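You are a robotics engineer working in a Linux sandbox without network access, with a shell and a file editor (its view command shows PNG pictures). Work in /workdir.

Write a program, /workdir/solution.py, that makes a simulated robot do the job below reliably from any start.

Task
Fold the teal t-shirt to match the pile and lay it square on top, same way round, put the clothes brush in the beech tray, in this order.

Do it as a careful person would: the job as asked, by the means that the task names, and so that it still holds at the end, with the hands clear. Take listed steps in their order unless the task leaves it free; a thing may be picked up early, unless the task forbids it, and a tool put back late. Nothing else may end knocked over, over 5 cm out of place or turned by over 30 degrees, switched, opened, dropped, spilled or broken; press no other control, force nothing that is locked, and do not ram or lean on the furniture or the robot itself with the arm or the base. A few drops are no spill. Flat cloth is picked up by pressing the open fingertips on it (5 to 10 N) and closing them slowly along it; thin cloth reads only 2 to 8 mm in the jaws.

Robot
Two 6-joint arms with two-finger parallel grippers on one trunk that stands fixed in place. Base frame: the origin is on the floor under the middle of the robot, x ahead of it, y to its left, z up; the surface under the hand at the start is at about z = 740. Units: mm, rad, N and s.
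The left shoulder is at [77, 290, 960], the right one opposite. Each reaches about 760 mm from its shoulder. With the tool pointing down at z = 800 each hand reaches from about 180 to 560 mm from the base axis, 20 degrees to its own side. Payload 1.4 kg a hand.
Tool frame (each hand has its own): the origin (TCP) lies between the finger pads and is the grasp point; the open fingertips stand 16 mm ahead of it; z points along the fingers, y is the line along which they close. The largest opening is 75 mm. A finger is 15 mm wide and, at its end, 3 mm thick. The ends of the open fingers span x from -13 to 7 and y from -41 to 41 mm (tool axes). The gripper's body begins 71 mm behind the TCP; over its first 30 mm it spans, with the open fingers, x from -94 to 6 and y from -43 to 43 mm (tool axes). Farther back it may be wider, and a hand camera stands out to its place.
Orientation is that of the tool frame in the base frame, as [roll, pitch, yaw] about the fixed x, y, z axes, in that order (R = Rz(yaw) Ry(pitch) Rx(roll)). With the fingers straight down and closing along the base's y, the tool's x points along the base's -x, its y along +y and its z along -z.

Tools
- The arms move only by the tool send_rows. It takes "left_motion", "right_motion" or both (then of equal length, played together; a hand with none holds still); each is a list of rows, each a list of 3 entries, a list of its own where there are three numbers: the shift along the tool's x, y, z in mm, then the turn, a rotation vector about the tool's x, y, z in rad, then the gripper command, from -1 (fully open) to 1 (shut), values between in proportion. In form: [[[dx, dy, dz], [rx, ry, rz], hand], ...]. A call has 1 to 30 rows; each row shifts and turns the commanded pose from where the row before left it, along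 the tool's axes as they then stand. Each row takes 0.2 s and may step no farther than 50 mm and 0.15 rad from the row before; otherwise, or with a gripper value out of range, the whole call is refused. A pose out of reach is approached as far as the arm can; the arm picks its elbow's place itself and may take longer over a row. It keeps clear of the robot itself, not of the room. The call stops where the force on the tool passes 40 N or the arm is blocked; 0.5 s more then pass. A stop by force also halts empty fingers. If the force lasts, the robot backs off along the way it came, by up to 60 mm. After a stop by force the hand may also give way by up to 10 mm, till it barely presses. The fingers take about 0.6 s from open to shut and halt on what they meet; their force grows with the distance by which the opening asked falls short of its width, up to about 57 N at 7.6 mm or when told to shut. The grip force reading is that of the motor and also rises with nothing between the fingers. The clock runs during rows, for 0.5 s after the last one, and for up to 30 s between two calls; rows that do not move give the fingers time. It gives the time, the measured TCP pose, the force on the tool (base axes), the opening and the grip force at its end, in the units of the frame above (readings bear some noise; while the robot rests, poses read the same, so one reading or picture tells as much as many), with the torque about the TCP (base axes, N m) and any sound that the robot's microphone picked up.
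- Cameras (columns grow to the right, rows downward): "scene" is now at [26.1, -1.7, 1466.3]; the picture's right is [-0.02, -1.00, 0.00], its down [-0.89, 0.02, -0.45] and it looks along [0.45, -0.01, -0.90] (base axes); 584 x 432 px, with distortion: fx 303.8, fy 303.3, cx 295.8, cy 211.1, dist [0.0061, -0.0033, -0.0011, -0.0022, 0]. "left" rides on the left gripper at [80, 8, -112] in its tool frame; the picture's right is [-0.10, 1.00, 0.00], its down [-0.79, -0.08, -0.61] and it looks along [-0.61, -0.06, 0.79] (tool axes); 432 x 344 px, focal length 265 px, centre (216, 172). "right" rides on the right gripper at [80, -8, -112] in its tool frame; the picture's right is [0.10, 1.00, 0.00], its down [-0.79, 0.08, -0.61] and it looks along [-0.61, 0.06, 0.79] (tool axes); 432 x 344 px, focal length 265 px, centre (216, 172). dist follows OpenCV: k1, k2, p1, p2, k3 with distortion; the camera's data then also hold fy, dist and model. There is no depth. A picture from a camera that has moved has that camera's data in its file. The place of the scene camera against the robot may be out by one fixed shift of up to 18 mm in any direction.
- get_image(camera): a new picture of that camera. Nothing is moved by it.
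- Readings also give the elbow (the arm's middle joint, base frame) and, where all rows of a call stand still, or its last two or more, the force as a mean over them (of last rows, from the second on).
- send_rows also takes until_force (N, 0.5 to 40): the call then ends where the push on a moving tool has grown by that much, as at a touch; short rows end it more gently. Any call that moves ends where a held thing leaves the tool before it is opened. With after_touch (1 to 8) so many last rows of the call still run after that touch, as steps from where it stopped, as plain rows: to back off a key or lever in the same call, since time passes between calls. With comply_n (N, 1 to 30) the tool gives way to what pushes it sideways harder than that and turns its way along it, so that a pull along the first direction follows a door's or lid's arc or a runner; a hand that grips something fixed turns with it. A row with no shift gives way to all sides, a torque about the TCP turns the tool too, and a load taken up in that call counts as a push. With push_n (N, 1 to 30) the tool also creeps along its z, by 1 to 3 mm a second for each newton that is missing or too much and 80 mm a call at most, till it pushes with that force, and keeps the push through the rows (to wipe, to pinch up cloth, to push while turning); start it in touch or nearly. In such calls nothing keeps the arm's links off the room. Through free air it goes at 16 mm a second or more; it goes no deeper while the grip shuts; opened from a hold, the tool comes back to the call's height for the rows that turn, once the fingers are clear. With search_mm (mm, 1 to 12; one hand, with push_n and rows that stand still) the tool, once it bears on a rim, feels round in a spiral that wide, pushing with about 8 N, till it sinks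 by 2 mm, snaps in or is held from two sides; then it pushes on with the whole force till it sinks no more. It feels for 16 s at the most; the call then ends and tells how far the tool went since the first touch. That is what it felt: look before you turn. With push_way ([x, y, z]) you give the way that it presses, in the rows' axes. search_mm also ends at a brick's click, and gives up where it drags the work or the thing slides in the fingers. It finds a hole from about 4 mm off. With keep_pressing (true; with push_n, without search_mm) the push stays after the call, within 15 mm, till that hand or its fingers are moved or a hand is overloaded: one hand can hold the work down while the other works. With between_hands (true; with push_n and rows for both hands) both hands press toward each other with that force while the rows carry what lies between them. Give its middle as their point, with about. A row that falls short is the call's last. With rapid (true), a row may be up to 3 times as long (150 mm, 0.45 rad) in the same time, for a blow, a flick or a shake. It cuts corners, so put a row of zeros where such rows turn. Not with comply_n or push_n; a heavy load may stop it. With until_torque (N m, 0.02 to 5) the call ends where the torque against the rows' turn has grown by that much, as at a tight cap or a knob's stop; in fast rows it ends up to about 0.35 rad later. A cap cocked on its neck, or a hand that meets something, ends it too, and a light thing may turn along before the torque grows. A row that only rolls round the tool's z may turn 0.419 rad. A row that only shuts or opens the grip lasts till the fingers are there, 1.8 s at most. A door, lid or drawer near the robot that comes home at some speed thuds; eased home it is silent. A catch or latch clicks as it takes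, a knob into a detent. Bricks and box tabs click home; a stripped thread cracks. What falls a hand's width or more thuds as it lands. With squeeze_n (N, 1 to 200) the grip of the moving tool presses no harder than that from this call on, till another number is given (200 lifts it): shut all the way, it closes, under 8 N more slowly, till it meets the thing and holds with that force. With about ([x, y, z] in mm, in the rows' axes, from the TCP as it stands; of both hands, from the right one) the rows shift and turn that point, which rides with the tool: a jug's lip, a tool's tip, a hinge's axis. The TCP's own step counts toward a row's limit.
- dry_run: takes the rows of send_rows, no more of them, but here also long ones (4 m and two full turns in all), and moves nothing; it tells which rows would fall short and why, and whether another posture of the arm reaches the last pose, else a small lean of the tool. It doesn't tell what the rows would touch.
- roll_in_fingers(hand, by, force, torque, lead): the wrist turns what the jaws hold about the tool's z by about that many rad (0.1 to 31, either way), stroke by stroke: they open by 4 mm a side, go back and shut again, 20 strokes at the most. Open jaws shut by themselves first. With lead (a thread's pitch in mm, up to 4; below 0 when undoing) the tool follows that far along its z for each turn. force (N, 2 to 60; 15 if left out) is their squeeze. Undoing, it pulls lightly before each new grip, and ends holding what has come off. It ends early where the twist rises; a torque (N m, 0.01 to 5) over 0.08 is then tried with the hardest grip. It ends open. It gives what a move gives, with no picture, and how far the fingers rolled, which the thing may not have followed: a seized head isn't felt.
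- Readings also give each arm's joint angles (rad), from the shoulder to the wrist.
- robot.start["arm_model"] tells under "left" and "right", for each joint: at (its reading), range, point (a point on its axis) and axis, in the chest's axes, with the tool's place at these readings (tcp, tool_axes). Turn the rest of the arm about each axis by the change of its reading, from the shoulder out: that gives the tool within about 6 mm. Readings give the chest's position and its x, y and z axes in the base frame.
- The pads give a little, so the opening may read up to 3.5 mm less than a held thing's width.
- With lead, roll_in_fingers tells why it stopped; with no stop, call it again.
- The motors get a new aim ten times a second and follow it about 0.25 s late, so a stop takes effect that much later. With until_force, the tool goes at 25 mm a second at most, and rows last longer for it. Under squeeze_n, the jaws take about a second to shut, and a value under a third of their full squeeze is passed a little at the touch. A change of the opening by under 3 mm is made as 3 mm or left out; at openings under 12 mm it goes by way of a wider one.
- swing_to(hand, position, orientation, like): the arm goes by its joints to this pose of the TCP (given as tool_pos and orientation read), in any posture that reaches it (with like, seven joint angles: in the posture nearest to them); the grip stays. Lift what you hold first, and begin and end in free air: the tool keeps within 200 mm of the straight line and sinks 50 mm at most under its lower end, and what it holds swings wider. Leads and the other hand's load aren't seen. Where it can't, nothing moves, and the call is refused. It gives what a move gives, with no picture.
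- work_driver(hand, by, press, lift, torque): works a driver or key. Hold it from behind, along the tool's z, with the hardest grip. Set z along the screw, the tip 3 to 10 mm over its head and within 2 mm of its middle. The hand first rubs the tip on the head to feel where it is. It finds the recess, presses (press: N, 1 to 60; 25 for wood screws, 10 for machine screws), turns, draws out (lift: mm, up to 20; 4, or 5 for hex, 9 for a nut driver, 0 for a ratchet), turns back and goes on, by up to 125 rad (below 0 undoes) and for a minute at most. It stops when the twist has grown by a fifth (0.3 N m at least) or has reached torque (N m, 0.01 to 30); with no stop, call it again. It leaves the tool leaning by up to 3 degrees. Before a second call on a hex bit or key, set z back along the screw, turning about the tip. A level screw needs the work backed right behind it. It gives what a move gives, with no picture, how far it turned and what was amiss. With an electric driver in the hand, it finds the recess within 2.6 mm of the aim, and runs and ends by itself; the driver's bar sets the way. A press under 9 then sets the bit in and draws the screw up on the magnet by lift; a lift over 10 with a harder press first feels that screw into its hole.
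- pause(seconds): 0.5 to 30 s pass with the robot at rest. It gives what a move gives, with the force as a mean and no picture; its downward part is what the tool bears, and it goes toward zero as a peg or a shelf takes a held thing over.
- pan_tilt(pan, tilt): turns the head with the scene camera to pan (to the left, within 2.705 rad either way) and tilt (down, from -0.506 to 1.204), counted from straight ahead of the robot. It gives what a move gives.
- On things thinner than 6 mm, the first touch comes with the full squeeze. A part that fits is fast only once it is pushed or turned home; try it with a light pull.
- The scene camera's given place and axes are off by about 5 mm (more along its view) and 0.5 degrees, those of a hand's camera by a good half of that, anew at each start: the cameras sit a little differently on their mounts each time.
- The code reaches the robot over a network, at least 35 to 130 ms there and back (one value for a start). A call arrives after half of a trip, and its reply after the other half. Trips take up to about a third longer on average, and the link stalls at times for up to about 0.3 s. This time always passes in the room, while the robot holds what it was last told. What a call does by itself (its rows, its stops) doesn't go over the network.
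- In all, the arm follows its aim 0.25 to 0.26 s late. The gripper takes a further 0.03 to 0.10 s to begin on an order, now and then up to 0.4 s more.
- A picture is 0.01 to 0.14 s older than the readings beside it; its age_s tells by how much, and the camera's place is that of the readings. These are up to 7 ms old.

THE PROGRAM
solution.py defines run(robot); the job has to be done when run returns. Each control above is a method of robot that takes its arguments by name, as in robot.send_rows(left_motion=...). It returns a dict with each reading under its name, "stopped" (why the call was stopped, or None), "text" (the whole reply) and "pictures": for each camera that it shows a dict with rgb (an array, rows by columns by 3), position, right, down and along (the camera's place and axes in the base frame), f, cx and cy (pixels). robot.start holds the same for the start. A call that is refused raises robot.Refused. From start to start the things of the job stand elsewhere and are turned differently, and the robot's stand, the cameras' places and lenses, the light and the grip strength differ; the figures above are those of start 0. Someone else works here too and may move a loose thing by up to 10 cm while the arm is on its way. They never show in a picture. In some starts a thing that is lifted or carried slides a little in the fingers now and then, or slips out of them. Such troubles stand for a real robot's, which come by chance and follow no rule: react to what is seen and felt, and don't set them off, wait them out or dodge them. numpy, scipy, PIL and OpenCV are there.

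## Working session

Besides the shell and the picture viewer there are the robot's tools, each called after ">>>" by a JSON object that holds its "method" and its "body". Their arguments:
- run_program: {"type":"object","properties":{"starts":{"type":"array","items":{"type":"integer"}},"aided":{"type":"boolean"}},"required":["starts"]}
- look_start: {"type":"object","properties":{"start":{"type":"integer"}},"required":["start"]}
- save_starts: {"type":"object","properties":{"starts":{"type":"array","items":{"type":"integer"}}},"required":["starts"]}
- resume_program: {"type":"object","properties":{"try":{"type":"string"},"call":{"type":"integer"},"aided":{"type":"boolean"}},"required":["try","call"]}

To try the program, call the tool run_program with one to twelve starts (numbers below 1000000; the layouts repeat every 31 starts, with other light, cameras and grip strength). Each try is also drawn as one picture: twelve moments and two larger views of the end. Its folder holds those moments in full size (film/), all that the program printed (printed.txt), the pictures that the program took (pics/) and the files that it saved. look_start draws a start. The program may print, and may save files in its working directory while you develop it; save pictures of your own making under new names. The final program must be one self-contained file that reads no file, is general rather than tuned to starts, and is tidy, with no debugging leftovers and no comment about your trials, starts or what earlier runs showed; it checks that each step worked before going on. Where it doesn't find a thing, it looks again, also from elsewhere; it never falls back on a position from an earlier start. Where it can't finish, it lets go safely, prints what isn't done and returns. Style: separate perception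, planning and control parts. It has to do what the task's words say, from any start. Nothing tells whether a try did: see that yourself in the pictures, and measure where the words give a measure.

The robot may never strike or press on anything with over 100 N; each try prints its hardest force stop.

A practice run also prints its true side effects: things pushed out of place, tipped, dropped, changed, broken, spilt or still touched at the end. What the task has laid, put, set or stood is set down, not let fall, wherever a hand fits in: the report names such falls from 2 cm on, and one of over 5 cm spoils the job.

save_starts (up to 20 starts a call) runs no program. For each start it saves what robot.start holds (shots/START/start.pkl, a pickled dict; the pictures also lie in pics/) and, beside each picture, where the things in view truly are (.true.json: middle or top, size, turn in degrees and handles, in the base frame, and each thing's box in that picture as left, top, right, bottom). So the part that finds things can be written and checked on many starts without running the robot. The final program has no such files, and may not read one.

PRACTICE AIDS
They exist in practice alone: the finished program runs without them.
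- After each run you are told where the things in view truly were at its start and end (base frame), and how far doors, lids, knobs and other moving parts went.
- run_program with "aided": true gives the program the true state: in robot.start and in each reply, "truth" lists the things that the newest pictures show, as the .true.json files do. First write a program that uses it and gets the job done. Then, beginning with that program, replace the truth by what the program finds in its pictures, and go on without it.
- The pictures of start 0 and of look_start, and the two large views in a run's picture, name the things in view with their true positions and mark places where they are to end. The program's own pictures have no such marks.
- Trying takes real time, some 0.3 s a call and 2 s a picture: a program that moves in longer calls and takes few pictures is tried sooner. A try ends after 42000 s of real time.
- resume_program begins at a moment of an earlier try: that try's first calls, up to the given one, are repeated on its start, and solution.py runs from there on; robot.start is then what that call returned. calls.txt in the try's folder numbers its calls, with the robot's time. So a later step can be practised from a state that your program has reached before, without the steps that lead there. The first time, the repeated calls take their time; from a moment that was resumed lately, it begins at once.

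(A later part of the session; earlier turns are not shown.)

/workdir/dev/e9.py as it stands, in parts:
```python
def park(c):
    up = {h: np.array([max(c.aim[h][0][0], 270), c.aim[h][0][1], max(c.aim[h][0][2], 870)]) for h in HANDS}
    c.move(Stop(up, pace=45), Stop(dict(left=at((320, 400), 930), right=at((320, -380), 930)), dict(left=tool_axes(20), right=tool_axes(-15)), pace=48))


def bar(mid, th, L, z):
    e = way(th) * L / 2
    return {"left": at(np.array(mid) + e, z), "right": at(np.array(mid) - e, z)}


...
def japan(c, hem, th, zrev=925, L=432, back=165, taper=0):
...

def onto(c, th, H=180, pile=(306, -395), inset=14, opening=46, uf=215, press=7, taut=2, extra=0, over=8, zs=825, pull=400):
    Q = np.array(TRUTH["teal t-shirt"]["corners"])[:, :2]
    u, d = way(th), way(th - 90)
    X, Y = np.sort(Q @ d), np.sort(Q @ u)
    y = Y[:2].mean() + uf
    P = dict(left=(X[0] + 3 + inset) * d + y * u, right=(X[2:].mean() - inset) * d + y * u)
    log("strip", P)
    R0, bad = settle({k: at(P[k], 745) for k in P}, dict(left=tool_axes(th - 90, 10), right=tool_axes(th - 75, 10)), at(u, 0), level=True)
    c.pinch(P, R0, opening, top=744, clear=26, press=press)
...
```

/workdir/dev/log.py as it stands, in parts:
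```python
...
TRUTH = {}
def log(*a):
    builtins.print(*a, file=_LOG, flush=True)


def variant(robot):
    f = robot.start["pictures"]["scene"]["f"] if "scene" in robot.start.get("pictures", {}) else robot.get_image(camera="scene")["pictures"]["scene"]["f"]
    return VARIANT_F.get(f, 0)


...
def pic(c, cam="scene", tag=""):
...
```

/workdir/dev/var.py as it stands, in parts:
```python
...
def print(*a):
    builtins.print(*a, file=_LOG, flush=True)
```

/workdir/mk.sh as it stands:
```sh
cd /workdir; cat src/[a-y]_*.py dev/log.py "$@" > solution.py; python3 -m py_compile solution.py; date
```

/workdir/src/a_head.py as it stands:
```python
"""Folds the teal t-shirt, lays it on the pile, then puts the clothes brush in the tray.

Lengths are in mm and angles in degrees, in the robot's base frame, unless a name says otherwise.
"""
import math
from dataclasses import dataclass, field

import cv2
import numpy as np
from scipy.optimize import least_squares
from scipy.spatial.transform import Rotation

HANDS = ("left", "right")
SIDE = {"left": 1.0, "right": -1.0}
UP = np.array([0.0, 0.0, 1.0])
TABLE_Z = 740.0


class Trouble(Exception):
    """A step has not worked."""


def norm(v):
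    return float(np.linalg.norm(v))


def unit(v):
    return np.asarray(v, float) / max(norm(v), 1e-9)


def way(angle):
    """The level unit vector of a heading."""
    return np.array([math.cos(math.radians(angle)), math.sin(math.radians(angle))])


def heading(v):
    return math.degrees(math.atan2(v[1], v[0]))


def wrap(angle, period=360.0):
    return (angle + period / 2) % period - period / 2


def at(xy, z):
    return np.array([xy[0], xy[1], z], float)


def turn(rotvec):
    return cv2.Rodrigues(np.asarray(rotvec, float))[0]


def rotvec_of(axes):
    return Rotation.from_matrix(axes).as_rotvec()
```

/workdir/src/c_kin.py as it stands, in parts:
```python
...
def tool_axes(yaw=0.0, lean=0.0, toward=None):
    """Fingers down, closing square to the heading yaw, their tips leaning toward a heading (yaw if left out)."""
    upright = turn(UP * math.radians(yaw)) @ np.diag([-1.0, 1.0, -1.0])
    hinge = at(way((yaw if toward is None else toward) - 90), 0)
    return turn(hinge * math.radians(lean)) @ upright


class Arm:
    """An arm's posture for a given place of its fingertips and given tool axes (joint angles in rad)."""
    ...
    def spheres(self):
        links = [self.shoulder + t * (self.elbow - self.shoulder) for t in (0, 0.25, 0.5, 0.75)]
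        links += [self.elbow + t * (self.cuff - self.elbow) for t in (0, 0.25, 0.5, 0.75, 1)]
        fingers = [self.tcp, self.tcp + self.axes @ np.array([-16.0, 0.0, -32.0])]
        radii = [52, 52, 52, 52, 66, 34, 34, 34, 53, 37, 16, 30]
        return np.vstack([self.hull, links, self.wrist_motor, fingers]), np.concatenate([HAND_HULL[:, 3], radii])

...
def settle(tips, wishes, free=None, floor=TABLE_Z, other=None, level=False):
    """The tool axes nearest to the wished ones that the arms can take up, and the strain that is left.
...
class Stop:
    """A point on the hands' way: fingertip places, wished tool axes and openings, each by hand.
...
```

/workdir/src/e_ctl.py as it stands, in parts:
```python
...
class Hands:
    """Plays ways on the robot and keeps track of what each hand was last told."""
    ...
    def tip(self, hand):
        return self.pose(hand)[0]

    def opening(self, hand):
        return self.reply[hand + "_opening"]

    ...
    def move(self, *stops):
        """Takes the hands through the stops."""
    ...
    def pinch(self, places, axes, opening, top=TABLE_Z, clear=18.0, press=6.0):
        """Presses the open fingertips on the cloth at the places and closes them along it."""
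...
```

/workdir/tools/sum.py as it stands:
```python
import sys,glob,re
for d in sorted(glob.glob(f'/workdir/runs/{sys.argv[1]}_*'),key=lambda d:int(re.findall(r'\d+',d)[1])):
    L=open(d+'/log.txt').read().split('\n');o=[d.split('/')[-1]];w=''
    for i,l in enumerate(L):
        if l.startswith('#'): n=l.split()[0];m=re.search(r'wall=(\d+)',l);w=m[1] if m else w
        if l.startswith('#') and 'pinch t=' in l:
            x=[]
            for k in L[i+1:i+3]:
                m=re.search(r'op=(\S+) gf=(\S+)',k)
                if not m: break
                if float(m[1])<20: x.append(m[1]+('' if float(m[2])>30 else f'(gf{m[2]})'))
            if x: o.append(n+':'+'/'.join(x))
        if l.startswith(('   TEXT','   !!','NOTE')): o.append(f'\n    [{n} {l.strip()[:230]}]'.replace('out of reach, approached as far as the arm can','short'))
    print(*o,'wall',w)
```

>>> {"method": "run_program", "body": {"starts": [0,31,62,93,124,155], "aided": true}}

```text
start 0: the program ran to its end; ended at 80 s after 24 calls; force stops 0; side effects: cat tee is still touched; picture: runs/014_start0/film.png
truly, at the start (base frame, mm): teal t-shirt middle [384.0, 37.0, 747.0], its own corners (two of the hem, then the upper outer ends) [[220.0, 198.0, 742.0], [202.0, -86.0, 742.0], [418.0, -202.0, 743.0], [496.0, 262.0, 743.0]], the middle of its top edge [573.0, 9.0, 746.0], 67% lying open; clothes brush middle [303.0, 333.0, 756.0], turned 114.0 degrees; tee tray top [519.0, -367.0, 745.0], turned -95.0 degrees; folded teal t-shirt middle [306.0, -395.0, 771.0], turned -91.0 degrees; folded teal t-shirt middle [303.0, -392.0, 750.0], turned -93.0 degrees
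truly, at the end (base frame, mm): teal t-shirt middle [262.0, -370.0, 792.0], its own corners (two of the hem, then the upper outer ends) [[320.0, -297.0, 784.0], [326.0, -414.0, 790.0], [323.0, -327.0, 785.0], [327.0, -388.0, 791.0]], the middle of its top edge [397.0, -342.0, 783.0], 29% lying open; clothes brush middle [271.0, 520.0, 756.0], turned 115.0 degrees; tee tray top [519.0, -367.0, 745.0], turned -95.0 degrees; wheel knob middle [420.0, 530.0, 749.0], turned -90.0 degrees; beech tray middle [519.0, -367.0, 752.0], turned -95.0 degrees; yellow slider middle [422.0, 602.0, 757.0], turned -102.0 degrees; red slider middle [422.0, 685.0, 757.0], turned -82.0 degrees; folded teal t-shirt middle [300.0, -402.0, 771.0], turned -93.0 degrees; blue slider middle [422.0, 768.0, 757.0], turned -85.0 degrees; treat wheel middle [520.0, 730.0, 749.0], turned -90.0 degrees

start 31: the program ran to its end; ended at 80 s after 24 calls; force stops 0; side effects: cat tee is still touched; picture: runs/014_start31/film.png
truly, at the start (base frame, mm): teal t-shirt middle [384.0, 37.0, 747.0], its own corners (two of the hem, then the upper outer ends) [[220.0, 198.0, 742.0], [202.0, -86.0, 742.0], [418.0, -202.0, 743.0], [496.0, 262.0, 743.0]], the middle of its top edge [573.0, 9.0, 746.0], 67% lying open; clothes brush middle [303.0, 333.0, 756.0], turned 114.0 degrees; tee tray top [519.0, -367.0, 745.0], turned -95.0 degrees; folded teal t-shirt middle [306.0, -395.0, 771.0], turned -91.0 degrees; folded teal t-shirt middle [303.0, -392.0, 750.0], turned -93.0 degrees; beech tray middle [519.0, -367.0, 752.0], turned -95.0 degrees
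truly, at the end (base frame, mm): teal t-shirt middle [263.0, -372.0, 788.0], its own corners (two of the hem, then the upper outer ends) [[335.0, -284.0, 780.0], [342.0, -400.0, 789.0], [350.0, -358.0, 783.0], [328.0, -370.0, 794.0]], the middle of its top edge [394.0, -351.0, 783.0], 31% lying open; clothes brush middle [274.0, 522.0, 756.0], turned 112.0 degrees; tee tray top [519.0, -367.0, 745.0], turned -95.0 degrees; wheel knob middle [420.0, 530.0, 749.0], turned -90.0 degrees; beech tray middle [519.0, -367.0, 752.0], turned -95.0 degrees; yellow slider middle [422.0, 602.0, 757.0], turned -102.0 degrees; red slider middle [422.0, 685.0, 757.0], turned -82.0 degrees; folded teal t-shirt middle [306.0, -395.0, 771.0], turned -91.0 degrees; blue slider middle [422.0, 768.0, 757.0], turned -85.0 degrees; treat wheel middle [520.0, 730.0, 749.0], turned -90.0 degrees

start 62: the program ran to its end; ended at 82 s after 25 calls; force stops 0; side effects: cat tee is still touched; picture: runs/014_start62/film.png
truly, at the start (base frame, mm): teal t-shirt middle [384.0, 37.0, 747.0], its own corners (two of the hem, then the upper outer ends) [[220.0, 198.0, 742.0], [202.0, -86.0, 742.0], [418.0, -202.0, 743.0], [496.0, 262.0, 743.0]], the middle of its top edge [573.0, 9.0, 746.0], 67% lying open; clothes brush middle [303.0, 333.0, 756.0], turned 114.0 degrees; tee tray top [519.0, -367.0, 745.0], turned -95.0 degrees; folded teal t-shirt middle [306.0, -395.0, 771.0], turned -91.0 degrees; folded teal t-shirt middle [303.0, -392.0, 750.0], turned -93.0 degrees; beech tray middle [519.0, -367.0, 752.0], turned -95.0 degrees; wheel knob middle [420.0, 530.0, 749.0], turned -90.0 degrees
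truly, at the end (base frame, mm): teal t-shirt middle [264.0, -372.0, 788.0], its own corners (two of the hem, then the upper outer ends) [[347.0, -289.0, 766.0], [350.0, -417.0, 789.0], [352.0, -386.0, 787.0], [337.0, -335.0, 787.0]], the middle of its top edge [382.0, -346.0, 783.0], 32% lying open; clothes brush middle [274.0, 519.0, 756.0], turned 110.0 degrees; tee tray top [519.0, -367.0, 745.0], turned -95.0 degrees; wheel knob middle [420.0, 530.0, 749.0], turned -90.0 degrees; beech tray middle [519.0, -367.0, 752.0], turned -95.0 degrees; yellow slider middle [422.0, 602.0, 757.0], turned -102.0 degrees; red slider middle [422.0, 685.0, 757.0], turned -82.0 degrees; folded teal t-shirt middle [306.0, -395.0, 771.0], turned -91.0 degrees; blue slider middle [422.0, 768.0, 757.0], turned -85.0 degrees; treat wheel middle [520.0, 730.0, 749.0], turned -90.0 degrees

start 93: the program ran to its end; ended at 83 s after 25 calls; force stops 0; side effects: none; picture: runs/014_start93/film.png
truly, at the start (base frame, mm): teal t-shirt middle [384.0, 37.0, 747.0], its own corners (two of the hem, then the upper outer ends) [[220.0, 198.0, 742.0], [202.0, -86.0, 742.0], [418.0, -202.0, 743.0], [496.0, 262.0, 743.0]], the middle of its top edge [573.0, 9.0, 746.0], 67% lying open; clothes brush middle [303.0, 333.0, 756.0], turned 114.0 degrees; tee tray top [519.0, -367.0, 745.0], turned -95.0 degrees; folded teal t-shirt middle [306.0, -395.0, 771.0], turned -91.0 degrees; folded teal t-shirt middle [303.0, -392.0, 750.0], turned -93.0 degrees; beech tray middle [519.0, -367.0, 752.0], turned -95.0 degrees
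truly, at the end (base frame, mm): teal t-shirt middle [297.0, -378.0, 791.0], its own corners (two of the hem, then the upper outer ends) [[318.0, -287.0, 742.0], [359.0, -392.0, 788.0], [350.0, -331.0, 782.0], [363.0, -407.0, 796.0]], the middle of its top edge [431.0, -402.0, 762.0], 30% lying open; clothes brush middle [270.0, 522.0, 756.0], turned 114.0 degrees; tee tray top [519.0, -367.0, 745.0], turned -95.0 degrees; wheel knob middle [420.0, 530.0, 749.0], turned -90.0 degrees; beech tray middle [519.0, -367.0, 752.0], turned -95.0 degrees; yellow slider middle [422.0, 602.0, 757.0], turned -102.0 degrees; red slider middle [422.0, 685.0, 757.0], turned -82.0 degrees; folded teal t-shirt middle [299.0, -406.0, 771.0], turned -94.0 degrees; folded teal t-shirt middle [302.0, -395.0, 750.0], turned -94.0 degrees; blue slider middle [422.0, 768.0, 757.0], turned -85.0 degrees; treat wheel middle [520.0, 730.0, 749.0], turned -90.0 degrees

start 124: the program ran to its end; ended at 86 s after 25 calls; force stops 0; side effects: none; picture: runs/014_start124/film.png
truly, at the start (base frame, mm): teal t-shirt middle [384.0, 37.0, 747.0], its own corners (two of the hem, then the upper outer ends) [[220.0, 198.0, 742.0], [202.0, -86.0, 742.0], [418.0, -202.0, 743.0], [496.0, 262.0, 743.0]], the middle of its top edge [573.0, 9.0, 746.0], 67% lying open; clothes brush middle [303.0, 333.0, 756.0], turned 114.0 degrees; tee tray top [519.0, -367.0, 745.0], turned -95.0 degrees; folded teal t-shirt middle [306.0, -395.0, 771.0], turned -91.0 degrees; folded teal t-shirt middle [303.0, -392.0, 750.0], turned -93.0 degrees; beech tray middle [519.0, -367.0, 752.0], turned -95.0 degrees; wheel knob middle [420.0, 530.0, 749.0], turned -90.0 degrees
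truly, at the end (base frame, mm): teal t-shirt middle [303.0, -379.0, 790.0], its own corners (two of the hem, then the upper outer ends) [[364.0, -292.0, 748.0], [376.0, -396.0, 789.0], [376.0, -355.0, 786.0], [372.0, -374.0, 793.0]], the middle of its top edge [427.0, -394.0, 760.0], 31% lying open; clothes brush middle [365.0, 371.0, 756.0], turned 122.0 degrees; tee tray top [519.0, -367.0, 745.0], turned -95.0 degrees; wheel knob middle [420.0, 530.0, 749.0], turned -90.0 degrees; beech tray middle [519.0, -367.0, 752.0], turned -95.0 degrees; yellow slider middle [422.0, 602.0, 757.0], turned -102.0 degrees; red slider middle [422.0, 685.0, 757.0], turned -82.0 degrees; folded teal t-shirt middle [292.0, -410.0, 771.0], turned -99.0 degrees; folded teal t-shirt middle [300.0, -399.0, 750.0], turned -96.0 degrees; blue slider middle [422.0, 768.0, 757.0], turned -85.0 degrees; treat wheel middle [520.0, 730.0, 749.0], turned -90.0 degrees

start 155: the program ran to its end; ended at 82 s after 25 calls; force stops 0; side effects: none; picture: runs/014_start155/film.png
truly, at the start (base frame, mm): teal t-shirt middle [384.0, 37.0, 747.0], its own corners (two of the hem, then the upper outer ends) [[220.0, 198.0, 742.0], [202.0, -86.0, 742.0], [418.0, -202.0, 743.0], [496.0, 262.0, 743.0]], the middle of its top edge [573.0, 9.0, 746.0], 67% lying open; clothes brush middle [303.0, 333.0, 756.0], turned 114.0 degrees; tee tray top [519.0, -367.0, 745.0], turned -95.0 degrees; folded teal t-shirt middle [306.0, -395.0, 771.0], turned -91.0 degrees; folded teal t-shirt middle [303.0, -392.0, 750.0], turned -93.0 degrees; beech tray middle [519.0, -367.0, 752.0], turned -95.0 degrees
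truly, at the end (base frame, mm): teal t-shirt middle [298.0, -383.0, 793.0], its own corners (two of the hem, then the upper outer ends) [[375.0, -319.0, 778.0], [392.0, -399.0, 783.0], [377.0, -380.0, 787.0], [359.0, -384.0, 803.0]], the middle of its top edge [426.0, -379.0, 784.0], 30% lying open; clothes brush middle [367.0, 364.0, 756.0], turned 107.0 degrees; tee tray top [519.0, -367.0, 745.0], turned -95.0 degrees; wheel knob middle [420.0, 530.0, 749.0], turned -90.0 degrees; beech tray middle [519.0, -367.0, 752.0], turned -95.0 degrees; yellow slider middle [422.0, 602.0, 757.0], turned -102.0 degrees; red slider middle [422.0, 685.0, 757.0], turned -82.0 degrees; folded teal t-shirt middle [286.0, -411.0, 771.0], turned -105.0 degrees; folded teal t-shirt middle [302.0, -395.0, 750.0], turned -94.0 degrees; blue slider middle [422.0, 768.0, 757.0], turned -85.0 degrees; treat wheel middle [520.0, 730.0, 749.0], turned -90.0 degrees
```

```bash
cd /workdir; python3 tools/sum.py 014; python3 tools/raw.py 014 strip:200,700,-200,390 pulled:150,550,-480,0,780 swept:150,500,-550,-180,800 end:150,500,-550,-180,800;  grep -hA1 "pic scene [ps]" runs/014_start{0,31,62,93,124,155}/log.txt | grep truth | cut -c9-230
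```

```text
014_start0 #5:3.1 #8:3.1 #16:4.4/3.4 
    [#16 NOTE pull 416 L 182] 
    [#18 !! strain 0.07 {'left': [199.0, -304.0, 825.0], 'right': [235.0, -483.0, 825.0]}] wall 676
014_start31 #5:3.2 #8:3.0 #16:4.6/3.2 
    [#16 NOTE pull 417 L 178] 
    [#18 !! strain 0.07 {'left': [199.0, -306.0, 825.0], 'right': [234.0, -480.0, 825.0]}] wall 683
014_start62 #5:3.2 #8:2.9 #16:1.7/2.9 
    [#16 NOTE pull 428 L 182] wall 682
014_start93 #5:3.2 #8:2.7 #16:2.0/3.2 
    [#16 NOTE pull 418 L 178] wall 606
014_start124 #5:3.1 #8:2.8 #16:1.7/3.1 
    [#16 NOTE pull 419 L 176] wall 641
014_start155 #5:3.0 #8:3.0 #16:3.6/3.0 
    [#16 NOTE pull 430 L 177] wall 599
 c [417, 101, 747] own [[311, -121, 742], [396, -164, 742], [385, 233, 741], [505, 212, 745]] neck [486, 309, 742] top 763.0 open 0.54 cor [[452, -173], [575, 277], [379, 330], [246, -106]]
 c [321, -292, 782] own [[292, -263, 742], [401, -276, 772], [336, -229, 741], [382, -261, 768]] neck [405, -190, 742] top 840.0 open 0.29 cor [[356, -416], [488, -256], [299, -131], [181, -308]]
 c [263, -372, 796] own [[318, -298, 785], [325, -414, 791], [323, -328, 785], [326, -389, 791]] neck [397, -342, 783] top 838.0 open 0.28 cor [[185, -492], [403, -465], [349, -243], [175, -289]]
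 c [416, 100, 747] own [[301, -132, 743], [390, -160, 742], [385, 234, 741], [503, 210, 745]] neck [485, 307, 742] top 764.0 open 0.54 cor [[448, -171], [573, 277], [378, 326], [249, -106]]
 c [319, -292, 781] own [[311, -197, 746], [393, -267, 753], [365, -232, 741], [364, -250, 766]] neck [390, -190, 742] top 841.0 open 0.29 cor [[355, -416], [485, -258], [271, -138], [179, -309]]
 c [265, -373, 794] own [[334, -285, 780], [342, -400, 789], [350, -357, 784], [327, -371, 794]] neck [394, -350, 783] top 839.0 open 0.3 cor [[190, -494], [400, -487], [347, -241], [170, -290]]
 c [419, 103, 747] own [[305, -129, 742], [411, -161, 742], [393, 235, 741], [507, 213, 745]] neck [487, 310, 742] top 763.0 open 0.54 cor [[460, -166], [576, 280], [380, 329], [248, -104]]
 c [318, -286, 778] own [[309, -180, 742], [416, -258, 757], [394, -239, 747], [341, -220, 746]] neck [385, -189, 746] top 838.0 open 0.31 cor [[357, -422], [481, -263], [249, -131], [183, -310]]
 c [265, -374, 793] own [[345, -289, 767], [349, -417, 789], [351, -386, 788], [335, -337, 787]] neck [382, -346, 783] top 835.0 open 0.31 cor [[183, -501], [390, -499], [340, -231], [177, -286]]
 c [417, 100, 747] own [[302, -132, 742], [394, -159, 742], [382, 233, 741], [504, 211, 745]] neck [490, 306, 742] top 763.0 open 0.54 cor [[453, -168], [576, 275], [383, 327], [248, -107]]
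 c [357, -289, 779] own [[303, -282, 742], [403, -266, 744], [354, -228, 741], [422, -263, 760]] neck [461, -196, 746] top 836.0 open 0.29 cor [[396, -418], [520, -247], [351, -129], [216, -304]]
 c [308, -375, 796] own [[313, -289, 742], [369, -385, 788], [360, -324, 783], [373, -400, 795]] neck [430, -394, 753] top 837.0 open 0.28 cor [[225, -494], [445, -483], [422, -269], [223, -285]]
 c [418, 102, 747] own [[300, -130, 742], [393, -157, 742], [384, 237, 741], [507, 213, 745]] neck [489, 308, 742] top 764.0 open 0.54 cor [[449, -166], [576, 277], [382, 328], [252, -108]]
 c [355, -286, 781] own [[318, -204, 742], [398, -267, 742], [374, -225, 741], [393, -239, 757]] neck [445, -194, 744] top 842.0 open 0.3 cor [[395, -418], [521, -252], [320, -130], [217, -309]]
 c [314, -376, 793] own [[364, -292, 748], [385, -389, 789], [384, -348, 785], [380, -367, 793]] neck [431, -385, 754] top 834.0 open 0.28 cor [[435, -494], [404, -254], [224, -287], [226, -493]]
 c [420, 102, 747] own [[306, -131, 742], [393, -156, 742], [387, 235, 741], [510, 211, 745]] neck [492, 308, 742] top 765.0 open 0.54 cor [[454, -164], [578, 277], [386, 328], [252, -106]]
 c [353, -287, 781] own [[344, -207, 744], [398, -250, 742], [379, -236, 751], [393, -239, 771]] neck [414, -183, 743] top 836.0 open 0.28 cor [[395, -418], [507, -252], [289, -141], [231, -315]]
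 c [314, -379, 796] own [[382, -316, 772], [404, -388, 783], [388, -370, 787], [373, -379, 804]] neck [439, -373, 779] top 837.0 open 0.27 cor [[224, -495], [431, -486], [403, -254], [225, -299]]
```

View /workdir/v/a.png

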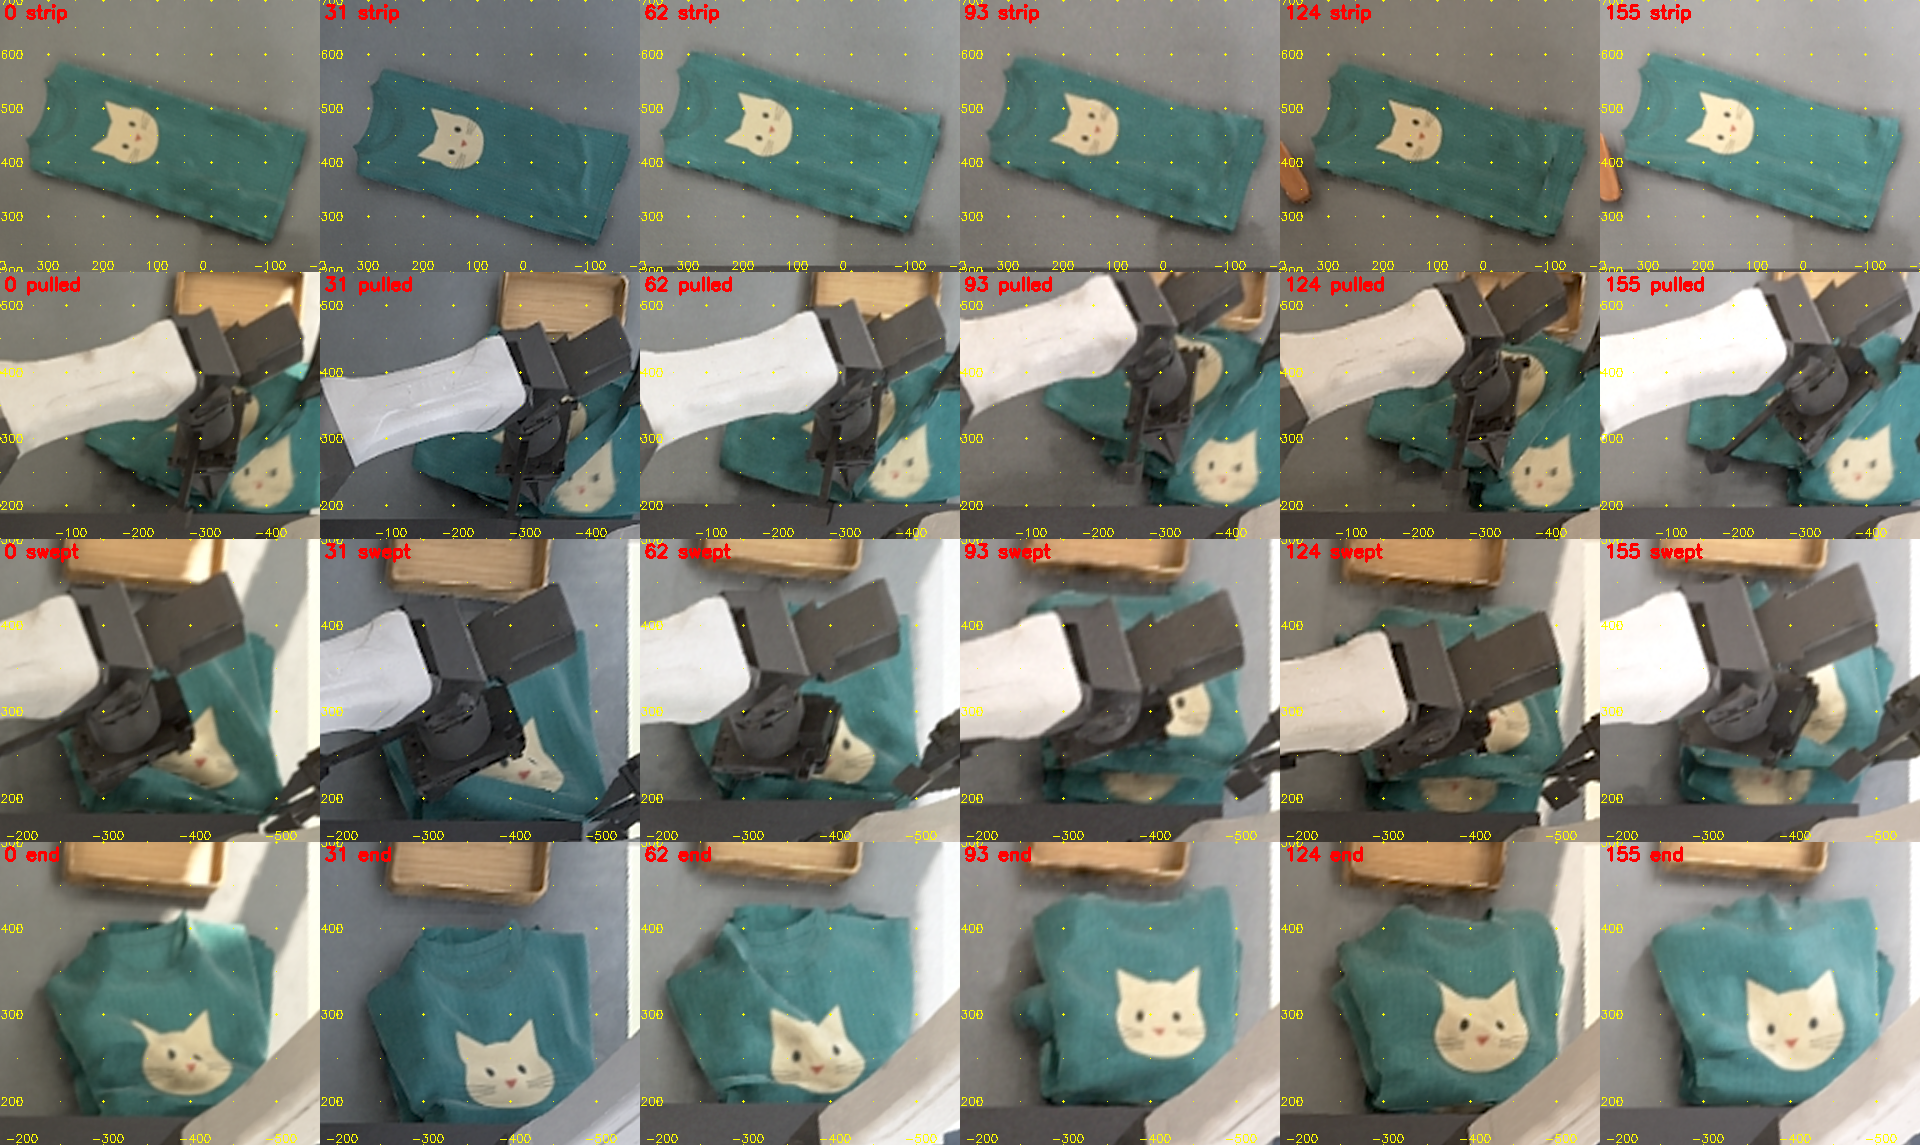

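```bash
cd /workdir
grep -h -A2 "^#2[45] onto" runs/013_start{0,31,93}/log.txt | grep -E "^    r" | cut -c1-150; python3 - <<'EOF'
import os;os.chdir('/workdir')
exec(open('src/a_head.py').read()+open('src/c_kin.py').read())
for y,yaw in((-520,-40),(-560,-47),(-600,-53)):
    a=Arm('right',np.array([330-130*(-400-y)/240,y,950.]),tool_axes(yaw));p,r=a.spheres();print(y,(p[:,1]-r).min().round(),a.wrist_motor.round(),a.cuff.round())
EOF
```

```text
    r tip=[ 241. -554.  951.] err=[41. 86.  1.] rot=14 z=[-0.02 -0.01 -1.  ] y=[ 0.72  0.69 -0.02] F=[ 0. -1.  0.] op=32.0 gf=0
    r tip=[ 244. -554.  951.] err=[44. 86.  1.] rot=14 z=[-0.01 -0.01 -1.  ] y=[ 0.72  0.7  -0.01] F=[1. 0. 0.] op=31.9 gf=0
    r tip=[ 229. -519.  901.] err=[-7. -4. 21.] rot=5 z=[ 0.25 -0.38 -0.89] y=[0.86 0.51 0.02] F=[ 2. -2.  0.] op=31.7 gf=0
    r tip=[ 222. -545.  992.] err=[22. 95. 42.] rot=14 z=[-0.12  0.04 -0.99] y=[ 0.74  0.67 -0.07] F=[2. 0. 0.] op=31.7 gf=0
-520 -631.0 [ 342. -594. 1132.] [ 296. -546. 1206.]
-560 -680.0 [ 310. -643. 1132.] [ 271. -590. 1206.]
-600 -727.0 [ 279. -690. 1132.] [ 246. -633. 1206.]
```

```bash
cd /workdir && python3 - <<'EOF'
s=open('dev/e9.py').read()
s=s[:s.index("def onto(")]
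open('dev/g1.py','w').write(s)
EOF
cat > dev/e10.py <<'EOF'


from scipy.interpolate import PchipInterpolator
PILE = np.array([306., -395])


def grab(c, th, inset=14, opening=46, uf=215, press=7, taut=2):
    Q = np.array(TRUTH["teal t-shirt"]["corners"])[:, :2]
    u, d = way(th), way(th - 90)
    X, Y = np.sort(Q @ d), np.sort(Q @ u)
    y = Y[:2].mean() + uf
    P = dict(left=(X[0] + 3 + inset) * d + y * u, right=(X[2:].mean() - inset) * d + y * u)
    R0, bad = settle({k: at(P[k], 745) for k in P}, dict(left=tool_axes(th - 90, 10), right=tool_axes(th - 75, 10)), at(u, 0), level=True)
    c.pinch(P, R0, opening, top=744, clear=26, press=press)
    a, b = c.tip("left")[:2], c.tip("right")[:2]
    L = norm(a - b) + taut

    def K(x, y, z, phi, L=L, **k):
        Z = turn(UP * math.radians(phi - th))
        return Stop(bar((x, y), phi + 90, L, z), {h: Z @ R0[h] for h in HANDS}, free=at(way(phi - 90), 0), **k)

    return K, (a + b) / 2, L


def curve(K, keys, step=22, **k):
    keys = np.array(keys, float)
    s = np.r_[0, np.cumsum(np.linalg.norm(np.diff(keys, axis=0) * [1, 1, 1, 2], axis=1))]
    return [K(*p, pace=49, **k) for p in PchipInterpolator(s, keys)(np.linspace(0, s[-1], int(s[-1] / step) + 2)[1:])]


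def away(c):
    c.move(Stop(dict(left=at((320, 400), 930), right=at((640, -500), 1000)), dict(left=tool_axes(20), right=tool_axes(-15, 60)), pace=48))


def let_go(c, K, L, x, y, z):
    c.move(K(x - 2, y, z + 3, 0, opening=32, rows=3, floor=z - 19), K(x - 8, y, z + 35, 0, L=L + 30, pace=10), K(x + 40, y, z + 85, 0, L=L + 60))


def diagonal(c, H, top, phi):
    th = 80
    japan(c, np.array([300., -125]), th)
    K, m, L = grab(c, th)
    px, py = PILE
    t = PILE + top
    c.move(K(*(m - 8 * way(th)), 765, th, pace=10), *curve(K, [(*(m - 8 * way(th)), 765, th), (*(m + 0.4 * (t - m)), 740 + 0.8 * H, th - 3), (*t, 740 + H, phi),
                                                            (*(0.5 * (t + PILE) + [-20, -15]), 785 + 0.5 * H, 0.55 * phi), (px - 30, py + 15, 828, 0.2 * phi)]))
    pic(c, tag="pulled")
    c.move(*curve(K, [(px - 30, py + 15, 828, 0.2 * phi), (px - 65, py - 5, 820, -6), (px - 100, py, 803, 0)], 14, floor=781))
    let_go(c, K, L, px - 100, py, 803)
    away(c)
    pic(c, tag="end")


def packet(c, H):
    th = 88
    japan(c, np.array([340., -110]), th)
    K, m, L = grab(c, th)
    c.move(K(*(m - 8 * way(th)), 765, th, pace=10), *curve(K, [(*(m - 8 * way(th)), 765, th), (m[0] + 10, m[1] - 80, 740 + 0.8 * H, th - 3), (480, -120, 740 + H, 45),
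                                                            (390, -160, 740 + 0.8 * H, 10), (290, -155, 800, -4), (240, -150, 762, 0)]))
    let_go(c, K, L, 240, -150, 762)
    park(c)
    global FAKE
    FAKE = [(x, y, 742) for x in (228, 470) for y in (-43, -257)]
    pic(c, tag="pulled")


def edge_grip(c, e, yaw, depth, gap=14, ride=7):
    n = way(yaw + 90)
    inner = at(e + depth * n, 740 + ride)

    def S(o, tilt, dz=0, **k):
        R = tool_axes(yaw, tilt, yaw + 90)
        return Stop({"right": inner - R[:, 1] * o / 2 + UP * dz}, {"right": R}, k.pop("jaw", o), **k)

    o0 = depth + gap
    tilt = lambda o: min(45, math.degrees(math.asin(min(1, (ride + 2) / o))))
    c.move(S(o0, tilt(o0), 90, pace=48), S(o0, tilt(o0), 35, pace=18))
    inner[:2] += np.clip(0.6 * (c.aim["right"][0] - c.tip("right"))[:2], -6, 6)
    c.move(S(o0, tilt(o0), 5, pace=6), S(o0, tilt(o0), 4, press=4), *[S(o, t, 2, press=4) for o, t in zip(np.linspace(o0, 13, 7)[1:], np.linspace(tilt(o0), 45, 7)[1:])],
           S(8, 45, 3, jaw=0, press=3), S(8, 45, 5, jaw=0, rows=3, press=2))


def pull(c, depth, lift):
    Q = np.array(TRUTH["teal t-shirt"]["corners"])[:, :2]
    a, b = sorted(sorted(Q, key=lambda q: q[1])[:2], key=lambda q: q[0])
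    yaw = heading(b - a)
    x = (Q[:, 0].min() + Q[:, 0].max()) / 2
    e = a + (b - a) * (x - a[0]) / (b[0] - a[0])
    edge_grip(c, e, yaw, depth)
    log("NOTE grip", c.opening("right"), e.round(), round(yaw))
    pic(c, "right", "grip")
    g = c.tip("right")[:2]
    goal = PILE + [4, -107 + depth - 8]
    S = lambda p, z, yaw, tilt, **k: Stop({"right": at(p, z)}, {"right": tool_axes(yaw, tilt, yaw + 90)}, **k)
    c.move(S(g + [0, 5], 740 + lift * 0.7, yaw, 40, pace=12), S(g + 0.15 * (goal - g), 740 + lift, yaw, 35, pace=18), S(g + 0.5 * (goal - g), 740 + lift, 0, 30, pace=18))
    pic(c, tag="swept")
    c.move(S(g + 0.85 * (goal - g), 815, 0, 22, pace=18), S(goal, 792, 0, 20, pace=10, floor=781))
    c.move(S(goal + [0, -4], 794, 0, 20, opening=40, rows=3, floor=781), S(goal + [0, -20], 815, 0, 15, pace=8, floor=781), S(goal + [0, -20], 880, 0, 0))
    away(c)
    pic(c, tag="end")


def run(robot):
    v = variant(robot)
    log("variant", v)
    c = Hands(robot)
    try:
        park(c)
        B = lambda xy, z, o=None, **k: Stop({"left": at(xy, z)}, {"left": tool_axes(24)}, o, **k)
        c.move(B((303, 333), 820, 75), B((303, 333), 752, pace=15))
        c.move(B((303, 333), 752, 0), B((303, 333), 800, pace=15), B((270, 520), 800), B((270, 520), 752, pace=12), B((270, 520), 752, 75), B((270, 520), 850), B((320, 400), 930))
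        if v < 4:
            packet(c, [175, 200][v % 2])
            pull(c, [24, 34][v // 2], 90)
        else:
            diagonal(c, [175, 205][v % 2], [(150, 200), (200, 190)][v // 2 % 2], [55, 40][v // 2 % 2])
    except Trouble:
        pic(c, tag="abort")
EOF
sh mk.sh dev/g1.py dev/e10.py; python3 tools/fake.py 0 124 217 | grep -E "!!|Error|end|NOTE|strip"
```

```text
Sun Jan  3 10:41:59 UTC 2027
#14 pic scene strip
NOTE grip 3 [ 349. -257.] 0
#30 pic scene end
#44 pic scene strip
   !! PLATE call 46 left 12 [334.  79. 725.]
#53 pic scene end
#67 pic scene strip
   !! PLATE call 69 left 12 [334.  79. 725.]
#76 pic scene end
```

>>> {"method": "run_program", "body": {"starts": [0,31,62,93,124,155,186,217], "aided": true}}

```text
start 0: the program ran to its end; ended at 93 s after 30 calls; force stops 0; side effects: none; picture: runs/015_start0/film.png
truly, at the start (base frame, mm): teal t-shirt middle [384.0, 37.0, 747.0], its own corners (two of the hem, then the upper outer ends) [[220.0, 198.0, 742.0], [202.0, -86.0, 742.0], [418.0, -202.0, 743.0], [496.0, 262.0, 743.0]], the middle of its top edge [573.0, 9.0, 746.0], 67% lying open; clothes brush middle [303.0, 333.0, 756.0], turned 114.0 degrees; tee tray top [519.0, -367.0, 745.0], turned -95.0 degrees; folded teal t-shirt middle [306.0, -395.0, 771.0], turned -91.0 degrees; folded teal t-shirt middle [303.0, -392.0, 750.0], turned -93.0 degrees
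truly, at the end (base frame, mm): teal t-shirt middle [305.0, -367.0, 796.0], its own corners (two of the hem, then the upper outer ends) [[373.0, -284.0, 753.0], [324.0, -428.0, 783.0], [383.0, -364.0, 783.0], [370.0, -381.0, 789.0]], the middle of its top edge [432.0, -373.0, 776.0], 28% lying open; clothes brush middle [273.0, 520.0, 756.0], turned 112.0 degrees; tee tray top [519.0, -367.0, 745.0], turned -95.0 degrees; wheel knob middle [420.0, 530.0, 749.0], turned -90.0 degrees; yellow slider middle [422.0, 602.0, 757.0], turned -102.0 degrees; beech tray middle [519.0, -367.0, 752.0], turned -95.0 degrees; red slider middle [422.0, 685.0, 757.0], turned -82.0 degrees; folded teal t-shirt middle [305.0, -393.0, 771.0], turned -91.0 degrees; folded teal t-shirt middle [303.0, -392.0, 750.0], turned -93.0 degrees; blue slider middle [422.0, 768.0, 757.0], turned -85.0 degrees; treat wheel middle [520.0, 730.0, 749.0], turned -90.0 degrees

start 31: the program ran to its end; ended at 91 s after 30 calls; force stops 0; side effects: none; picture: runs/015_start31/film.png
truly, at the start (base frame, mm): teal t-shirt middle [384.0, 37.0, 747.0], its own corners (two of the hem, then the upper outer ends) [[220.0, 198.0, 742.0], [202.0, -86.0, 742.0], [418.0, -202.0, 743.0], [496.0, 262.0, 743.0]], the middle of its top edge [573.0, 9.0, 746.0], 67% lying open; clothes brush middle [303.0, 333.0, 756.0], turned 114.0 degrees; tee tray top [519.0, -367.0, 745.0], turned -95.0 degrees; folded teal t-shirt middle [306.0, -395.0, 771.0], turned -91.0 degrees; folded teal t-shirt middle [303.0, -392.0, 750.0], turned -93.0 degrees; beech tray middle [519.0, -367.0, 752.0], turned -95.0 degrees
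truly, at the end (base frame, mm): teal t-shirt middle [318.0, -362.0, 791.0], its own corners (two of the hem, then the upper outer ends) [[414.0, -306.0, 777.0], [361.0, -443.0, 798.0], [391.0, -359.0, 782.0], [391.0, -359.0, 788.0]], the middle of its top edge [435.0, -384.0, 762.0], 29% lying open; clothes brush middle [274.0, 522.0, 756.0], turned 111.0 degrees; tee tray top [519.0, -367.0, 745.0], turned -95.0 degrees; wheel knob middle [420.0, 530.0, 749.0], turned -90.0 degrees; yellow slider middle [422.0, 602.0, 757.0], turned -102.0 degrees; beech tray middle [519.0, -367.0, 752.0], turned -95.0 degrees; red slider middle [422.0, 685.0, 757.0], turned -82.0 degrees; folded teal t-shirt middle [304.0, -402.0, 771.0], turned -91.0 degrees; folded teal t-shirt middle [303.0, -393.0, 750.0], turned -93.0 degrees; blue slider middle [422.0, 768.0, 757.0], turned -85.0 degrees; treat wheel middle [520.0, 730.0, 749.0], turned -90.0 degrees

start 62: the program ran to its end; ended at 92 s after 31 calls; force stops 1, the hardest at 40 N; side effects: none; picture: runs/015_start62/film.png
truly, at the start (base frame, mm): teal t-shirt middle [384.0, 37.0, 747.0], its own corners (two of the hem, then the upper outer ends) [[220.0, 198.0, 742.0], [202.0, -86.0, 742.0], [418.0, -202.0, 743.0], [496.0, 262.0, 743.0]], the middle of its top edge [573.0, 9.0, 746.0], 67% lying open; clothes brush middle [303.0, 333.0, 756.0], turned 114.0 degrees; tee tray top [519.0, -367.0, 745.0], turned -95.0 degrees; folded teal t-shirt middle [306.0, -395.0, 771.0], turned -91.0 degrees; folded teal t-shirt middle [303.0, -392.0, 750.0], turned -93.0 degrees; beech tray middle [519.0, -367.0, 752.0], turned -95.0 degrees; wheel knob middle [420.0, 530.0, 749.0], turned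 -90.0 degrees
truly, at the end (base frame, mm): teal t-shirt middle [311.0, -360.0, 787.0], its own corners (two of the hem, then the upper outer ends) [[336.0, -307.0, 741.0], [378.0, -425.0, 795.0], [370.0, -342.0, 788.0], [371.0, -355.0, 795.0]], the middle of its top edge [427.0, -365.0, 779.0], 26% lying open; clothes brush middle [275.0, 520.0, 756.0], turned 108.0 degrees; tee tray top [519.0, -367.0, 745.0], turned -95.0 degrees; wheel knob middle [420.0, 530.0, 749.0], turned -90.0 degrees; yellow slider middle [422.0, 602.0, 757.0], turned -102.0 degrees; beech tray middle [519.0, -367.0, 752.0], turned -95.0 degrees; red slider middle [422.0, 685.0, 757.0], turned -82.0 degrees; folded teal t-shirt middle [295.0, -436.0, 771.0], turned -96.0 degrees; folded teal t-shirt middle [298.0, -421.0, 750.0], turned -97.0 degrees; blue slider middle [422.0, 768.0, 757.0], turned -85.0 degrees; treat wheel middle [520.0, 730.0, 749.0], turned -90.0 degrees

start 93: the program ran to its end; ended at 91 s after 30 calls; force stops 0; side effects: none; picture: runs/015_start93/film.png
truly, at the start (base frame, mm): teal t-shirt middle [384.0, 37.0, 747.0], its own corners (two of the hem, then the upper outer ends) [[220.0, 198.0, 742.0], [202.0, -86.0, 742.0], [418.0, -202.0, 743.0], [496.0, 262.0, 743.0]], the middle of its top edge [573.0, 9.0, 746.0], 67% lying open; clothes brush middle [303.0, 333.0, 756.0], turned 114.0 degrees; tee tray top [519.0, -367.0, 745.0], turned -95.0 degrees; folded teal t-shirt middle [306.0, -395.0, 771.0], turned -91.0 degrees; folded teal t-shirt middle [303.0, -392.0, 750.0], turned -93.0 degrees; beech tray middle [519.0, -367.0, 752.0], turned -95.0 degrees
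truly, at the end (base frame, mm): teal t-shirt middle [315.0, -356.0, 785.0], its own corners (two of the hem, then the upper outer ends) [[361.0, -287.0, 753.0], [376.0, -409.0, 783.0], [393.0, -374.0, 791.0], [372.0, -351.0, 794.0]], the middle of its top edge [427.0, -375.0, 777.0], 27% lying open; clothes brush middle [272.0, 521.0, 756.0], turned 113.0 degrees; tee tray top [519.0, -367.0, 745.0], turned -95.0 degrees; wheel knob middle [420.0, 530.0, 749.0], turned -90.0 degrees; yellow slider middle [422.0, 602.0, 757.0], turned -102.0 degrees; beech tray middle [519.0, -367.0, 752.0], turned -95.0 degrees; red slider middle [422.0, 685.0, 757.0], turned -82.0 degrees; folded teal t-shirt middle [290.0, -451.0, 771.0], turned -96.0 degrees; folded teal t-shirt middle [302.0, -395.0, 750.0], turned -94.0 degrees; blue slider middle [422.0, 768.0, 757.0], turned -85.0 degrees; treat wheel middle [520.0, 730.0, 749.0], turned -90.0 degrees

start 124: the program ran to its end; ended at 78 s after 23 calls; force stops 0; side effects: none; picture: runs/015_start124/film.png
truly, at the start (base frame, mm): teal t-shirt middle [384.0, 37.0, 747.0], its own corners (two of the hem, then the upper outer ends) [[220.0, 198.0, 742.0], [202.0, -86.0, 742.0], [418.0, -202.0, 743.0], [496.0, 262.0, 743.0]], the middle of its top edge [573.0, 9.0, 746.0], 67% lying open; clothes brush middle [303.0, 333.0, 756.0], turned 114.0 degrees; tee tray top [519.0, -367.0, 745.0], turned -95.0 degrees; folded teal t-shirt middle [306.0, -395.0, 771.0], turned -91.0 degrees; folded teal t-shirt middle [303.0, -392.0, 750.0], turned -93.0 degrees; beech tray middle [519.0, -367.0, 752.0], turned -95.0 degrees; wheel knob middle [420.0, 530.0, 749.0], turned -90.0 degrees
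truly, at the end (base frame, mm): teal t-shirt middle [307.0, -383.0, 795.0], its own corners (two of the hem, then the upper outer ends) [[349.0, -280.0, 770.0], [372.0, -372.0, 790.0], [373.0, -350.0, 791.0], [386.0, -389.0, 794.0]], the middle of its top edge [434.0, -396.0, 772.0], 31% lying open; clothes brush middle [271.0, 523.0, 756.0], turned 115.0 degrees; tee tray top [519.0, -367.0, 745.0], turned -95.0 degrees; wheel knob middle [420.0, 530.0, 749.0], turned -90.0 degrees; yellow slider middle [422.0, 602.0, 757.0], turned -102.0 degrees; beech tray middle [519.0, -367.0, 752.0], turned -95.0 degrees; red slider middle [422.0, 685.0, 757.0], turned -82.0 degrees; folded teal t-shirt middle [306.0, -395.0, 771.0], turned -91.0 degrees; folded teal t-shirt middle [303.0, -392.0, 750.0], turned -93.0 degrees; blue slider middle [422.0, 768.0, 757.0], turned -85.0 degrees; treat wheel middle [520.0, 730.0, 749.0], turned -90.0 degrees

start 155: the program ran to its end; ended at 76 s after 23 calls; force stops 0; side effects: none; picture: runs/015_start155/film.png
truly, at the start (base frame, mm): teal t-shirt middle [384.0, 37.0, 747.0], its own corners (two of the hem, then the upper outer ends) [[220.0, 198.0, 742.0], [202.0, -86.0, 742.0], [418.0, -202.0, 743.0], [496.0, 262.0, 743.0]], the middle of its top edge [573.0, 9.0, 746.0], 67% lying open; clothes brush middle [303.0, 333.0, 756.0], turned 114.0 degrees; tee tray top [519.0, -367.0, 745.0], turned -95.0 degrees; folded teal t-shirt middle [306.0, -395.0, 771.0], turned -91.0 degrees; folded teal t-shirt middle [303.0, -392.0, 750.0], turned -93.0 degrees; beech tray middle [519.0, -367.0, 752.0], turned -95.0 degrees
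truly, at the end (base frame, mm): teal t-shirt middle [311.0, -388.0, 792.0], its own corners (two of the hem, then the upper outer ends) [[400.0, -289.0, 774.0], [397.0, -466.0, 787.0], [399.0, -395.0, 782.0], [388.0, -372.0, 786.0]], the middle of its top edge [435.0, -395.0, 767.0], 32% lying open; clothes brush middle [274.0, 520.0, 756.0], turned 110.0 degrees; tee tray top [519.0, -367.0, 745.0], turned -95.0 degrees; wheel knob middle [420.0, 530.0, 749.0], turned -90.0 degrees; yellow slider middle [422.0, 602.0, 757.0], turned -102.0 degrees; beech tray middle [519.0, -367.0, 752.0], turned -95.0 degrees; red slider middle [422.0, 685.0, 757.0], turned -82.0 degrees; folded teal t-shirt middle [306.0, -395.0, 771.0], turned -91.0 degrees; folded teal t-shirt middle [303.0, -392.0, 750.0], turned -93.0 degrees; blue slider middle [422.0, 768.0, 757.0], turned -85.0 degrees; treat wheel middle [520.0, 730.0, 749.0], turned -90.0 degrees

start 186: the program ran to its end; ended at 83 s after 24 calls; force stops 0; side effects: none; picture: runs/015_start186/film.png
truly, at the start (base frame, mm): teal t-shirt middle [384.0, 37.0, 747.0], its own corners (two of the hem, then the upper outer ends) [[220.0, 198.0, 742.0], [202.0, -86.0, 742.0], [418.0, -202.0, 743.0], [496.0, 262.0, 743.0]], the middle of its top edge [573.0, 9.0, 746.0], 67% lying open; clothes brush middle [303.0, 333.0, 756.0], turned 114.0 degrees; tee tray top [519.0, -367.0, 745.0], turned -95.0 degrees; folded teal t-shirt middle [306.0, -395.0, 771.0], turned -91.0 degrees; folded teal t-shirt middle [303.0, -392.0, 750.0], turned -93.0 degrees; beech tray middle [519.0, -367.0, 752.0], turned -95.0 degrees; wheel knob middle [420.0, 530.0, 749.0], turned -90.0 degrees
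truly, at the end (base frame, mm): teal t-shirt middle [301.0, -386.0, 794.0], its own corners (two of the hem, then the upper outer ends) [[342.0, -284.0, 770.0], [353.0, -366.0, 790.0], [375.0, -368.0, 782.0], [360.0, -422.0, 792.0]], the middle of its top edge [435.0, -391.0, 770.0], 31% lying open; clothes brush middle [272.0, 519.0, 756.0], turned 108.0 degrees; tee tray top [519.0, -367.0, 745.0], turned -95.0 degrees; wheel knob middle [420.0, 530.0, 749.0], turned -90.0 degrees; yellow slider middle [422.0, 602.0, 757.0], turned -102.0 degrees; beech tray middle [519.0, -367.0, 752.0], turned -95.0 degrees; red slider middle [422.0, 685.0, 757.0], turned -82.0 degrees; folded teal t-shirt middle [306.0, -395.0, 771.0], turned -91.0 degrees; folded teal t-shirt middle [303.0, -392.0, 750.0], turned -93.0 degrees; blue slider middle [422.0, 768.0, 757.0], turned -85.0 degrees; treat wheel middle [520.0, 730.0, 749.0], turned -90.0 degrees

start 217: the program ran to its end; ended at 78 s after 23 calls; force stops 0; side effects: none; picture: runs/015_start217/film.png
truly, at the start (base frame, mm): teal t-shirt middle [384.0, 37.0, 747.0], its own corners (two of the hem, then the upper outer ends) [[220.0, 198.0, 742.0], [202.0, -86.0, 742.0], [418.0, -202.0, 743.0], [496.0, 262.0, 743.0]], the middle of its top edge [573.0, 9.0, 746.0], 67% lying open; clothes brush middle [303.0, 333.0, 756.0], turned 114.0 degrees; tee tray top [519.0, -367.0, 745.0], turned -95.0 degrees; folded teal t-shirt middle [306.0, -395.0, 771.0], turned -91.0 degrees; folded teal t-shirt middle [303.0, -392.0, 750.0], turned -93.0 degrees; beech tray middle [519.0, -367.0, 752.0], turned -95.0 degrees
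truly, at the end (base frame, mm): teal t-shirt middle [312.0, -392.0, 789.0], its own corners (two of the hem, then the upper outer ends) [[397.0, -287.0, 757.0], [400.0, -434.0, 789.0], [400.0, -422.0, 791.0], [395.0, -368.0, 786.0]], the middle of its top edge [434.0, -410.0, 769.0], 33% lying open; clothes brush middle [272.0, 526.0, 756.0], turned 118.0 degrees; tee tray top [519.0, -367.0, 745.0], turned -95.0 degrees; wheel knob middle [420.0, 530.0, 749.0], turned -90.0 degrees; yellow slider middle [422.0, 602.0, 757.0], turned -102.0 degrees; beech tray middle [519.0, -367.0, 752.0], turned -95.0 degrees; red slider middle [422.0, 685.0, 757.0], turned -82.0 degrees; folded teal t-shirt middle [306.0, -395.0, 771.0], turned -91.0 degrees; folded teal t-shirt middle [303.0, -392.0, 750.0], turned -93.0 degrees; blue slider middle [422.0, 768.0, 757.0], turned -85.0 degrees; treat wheel middle [520.0, 730.0, 749.0], turned -90.0 degrees
```

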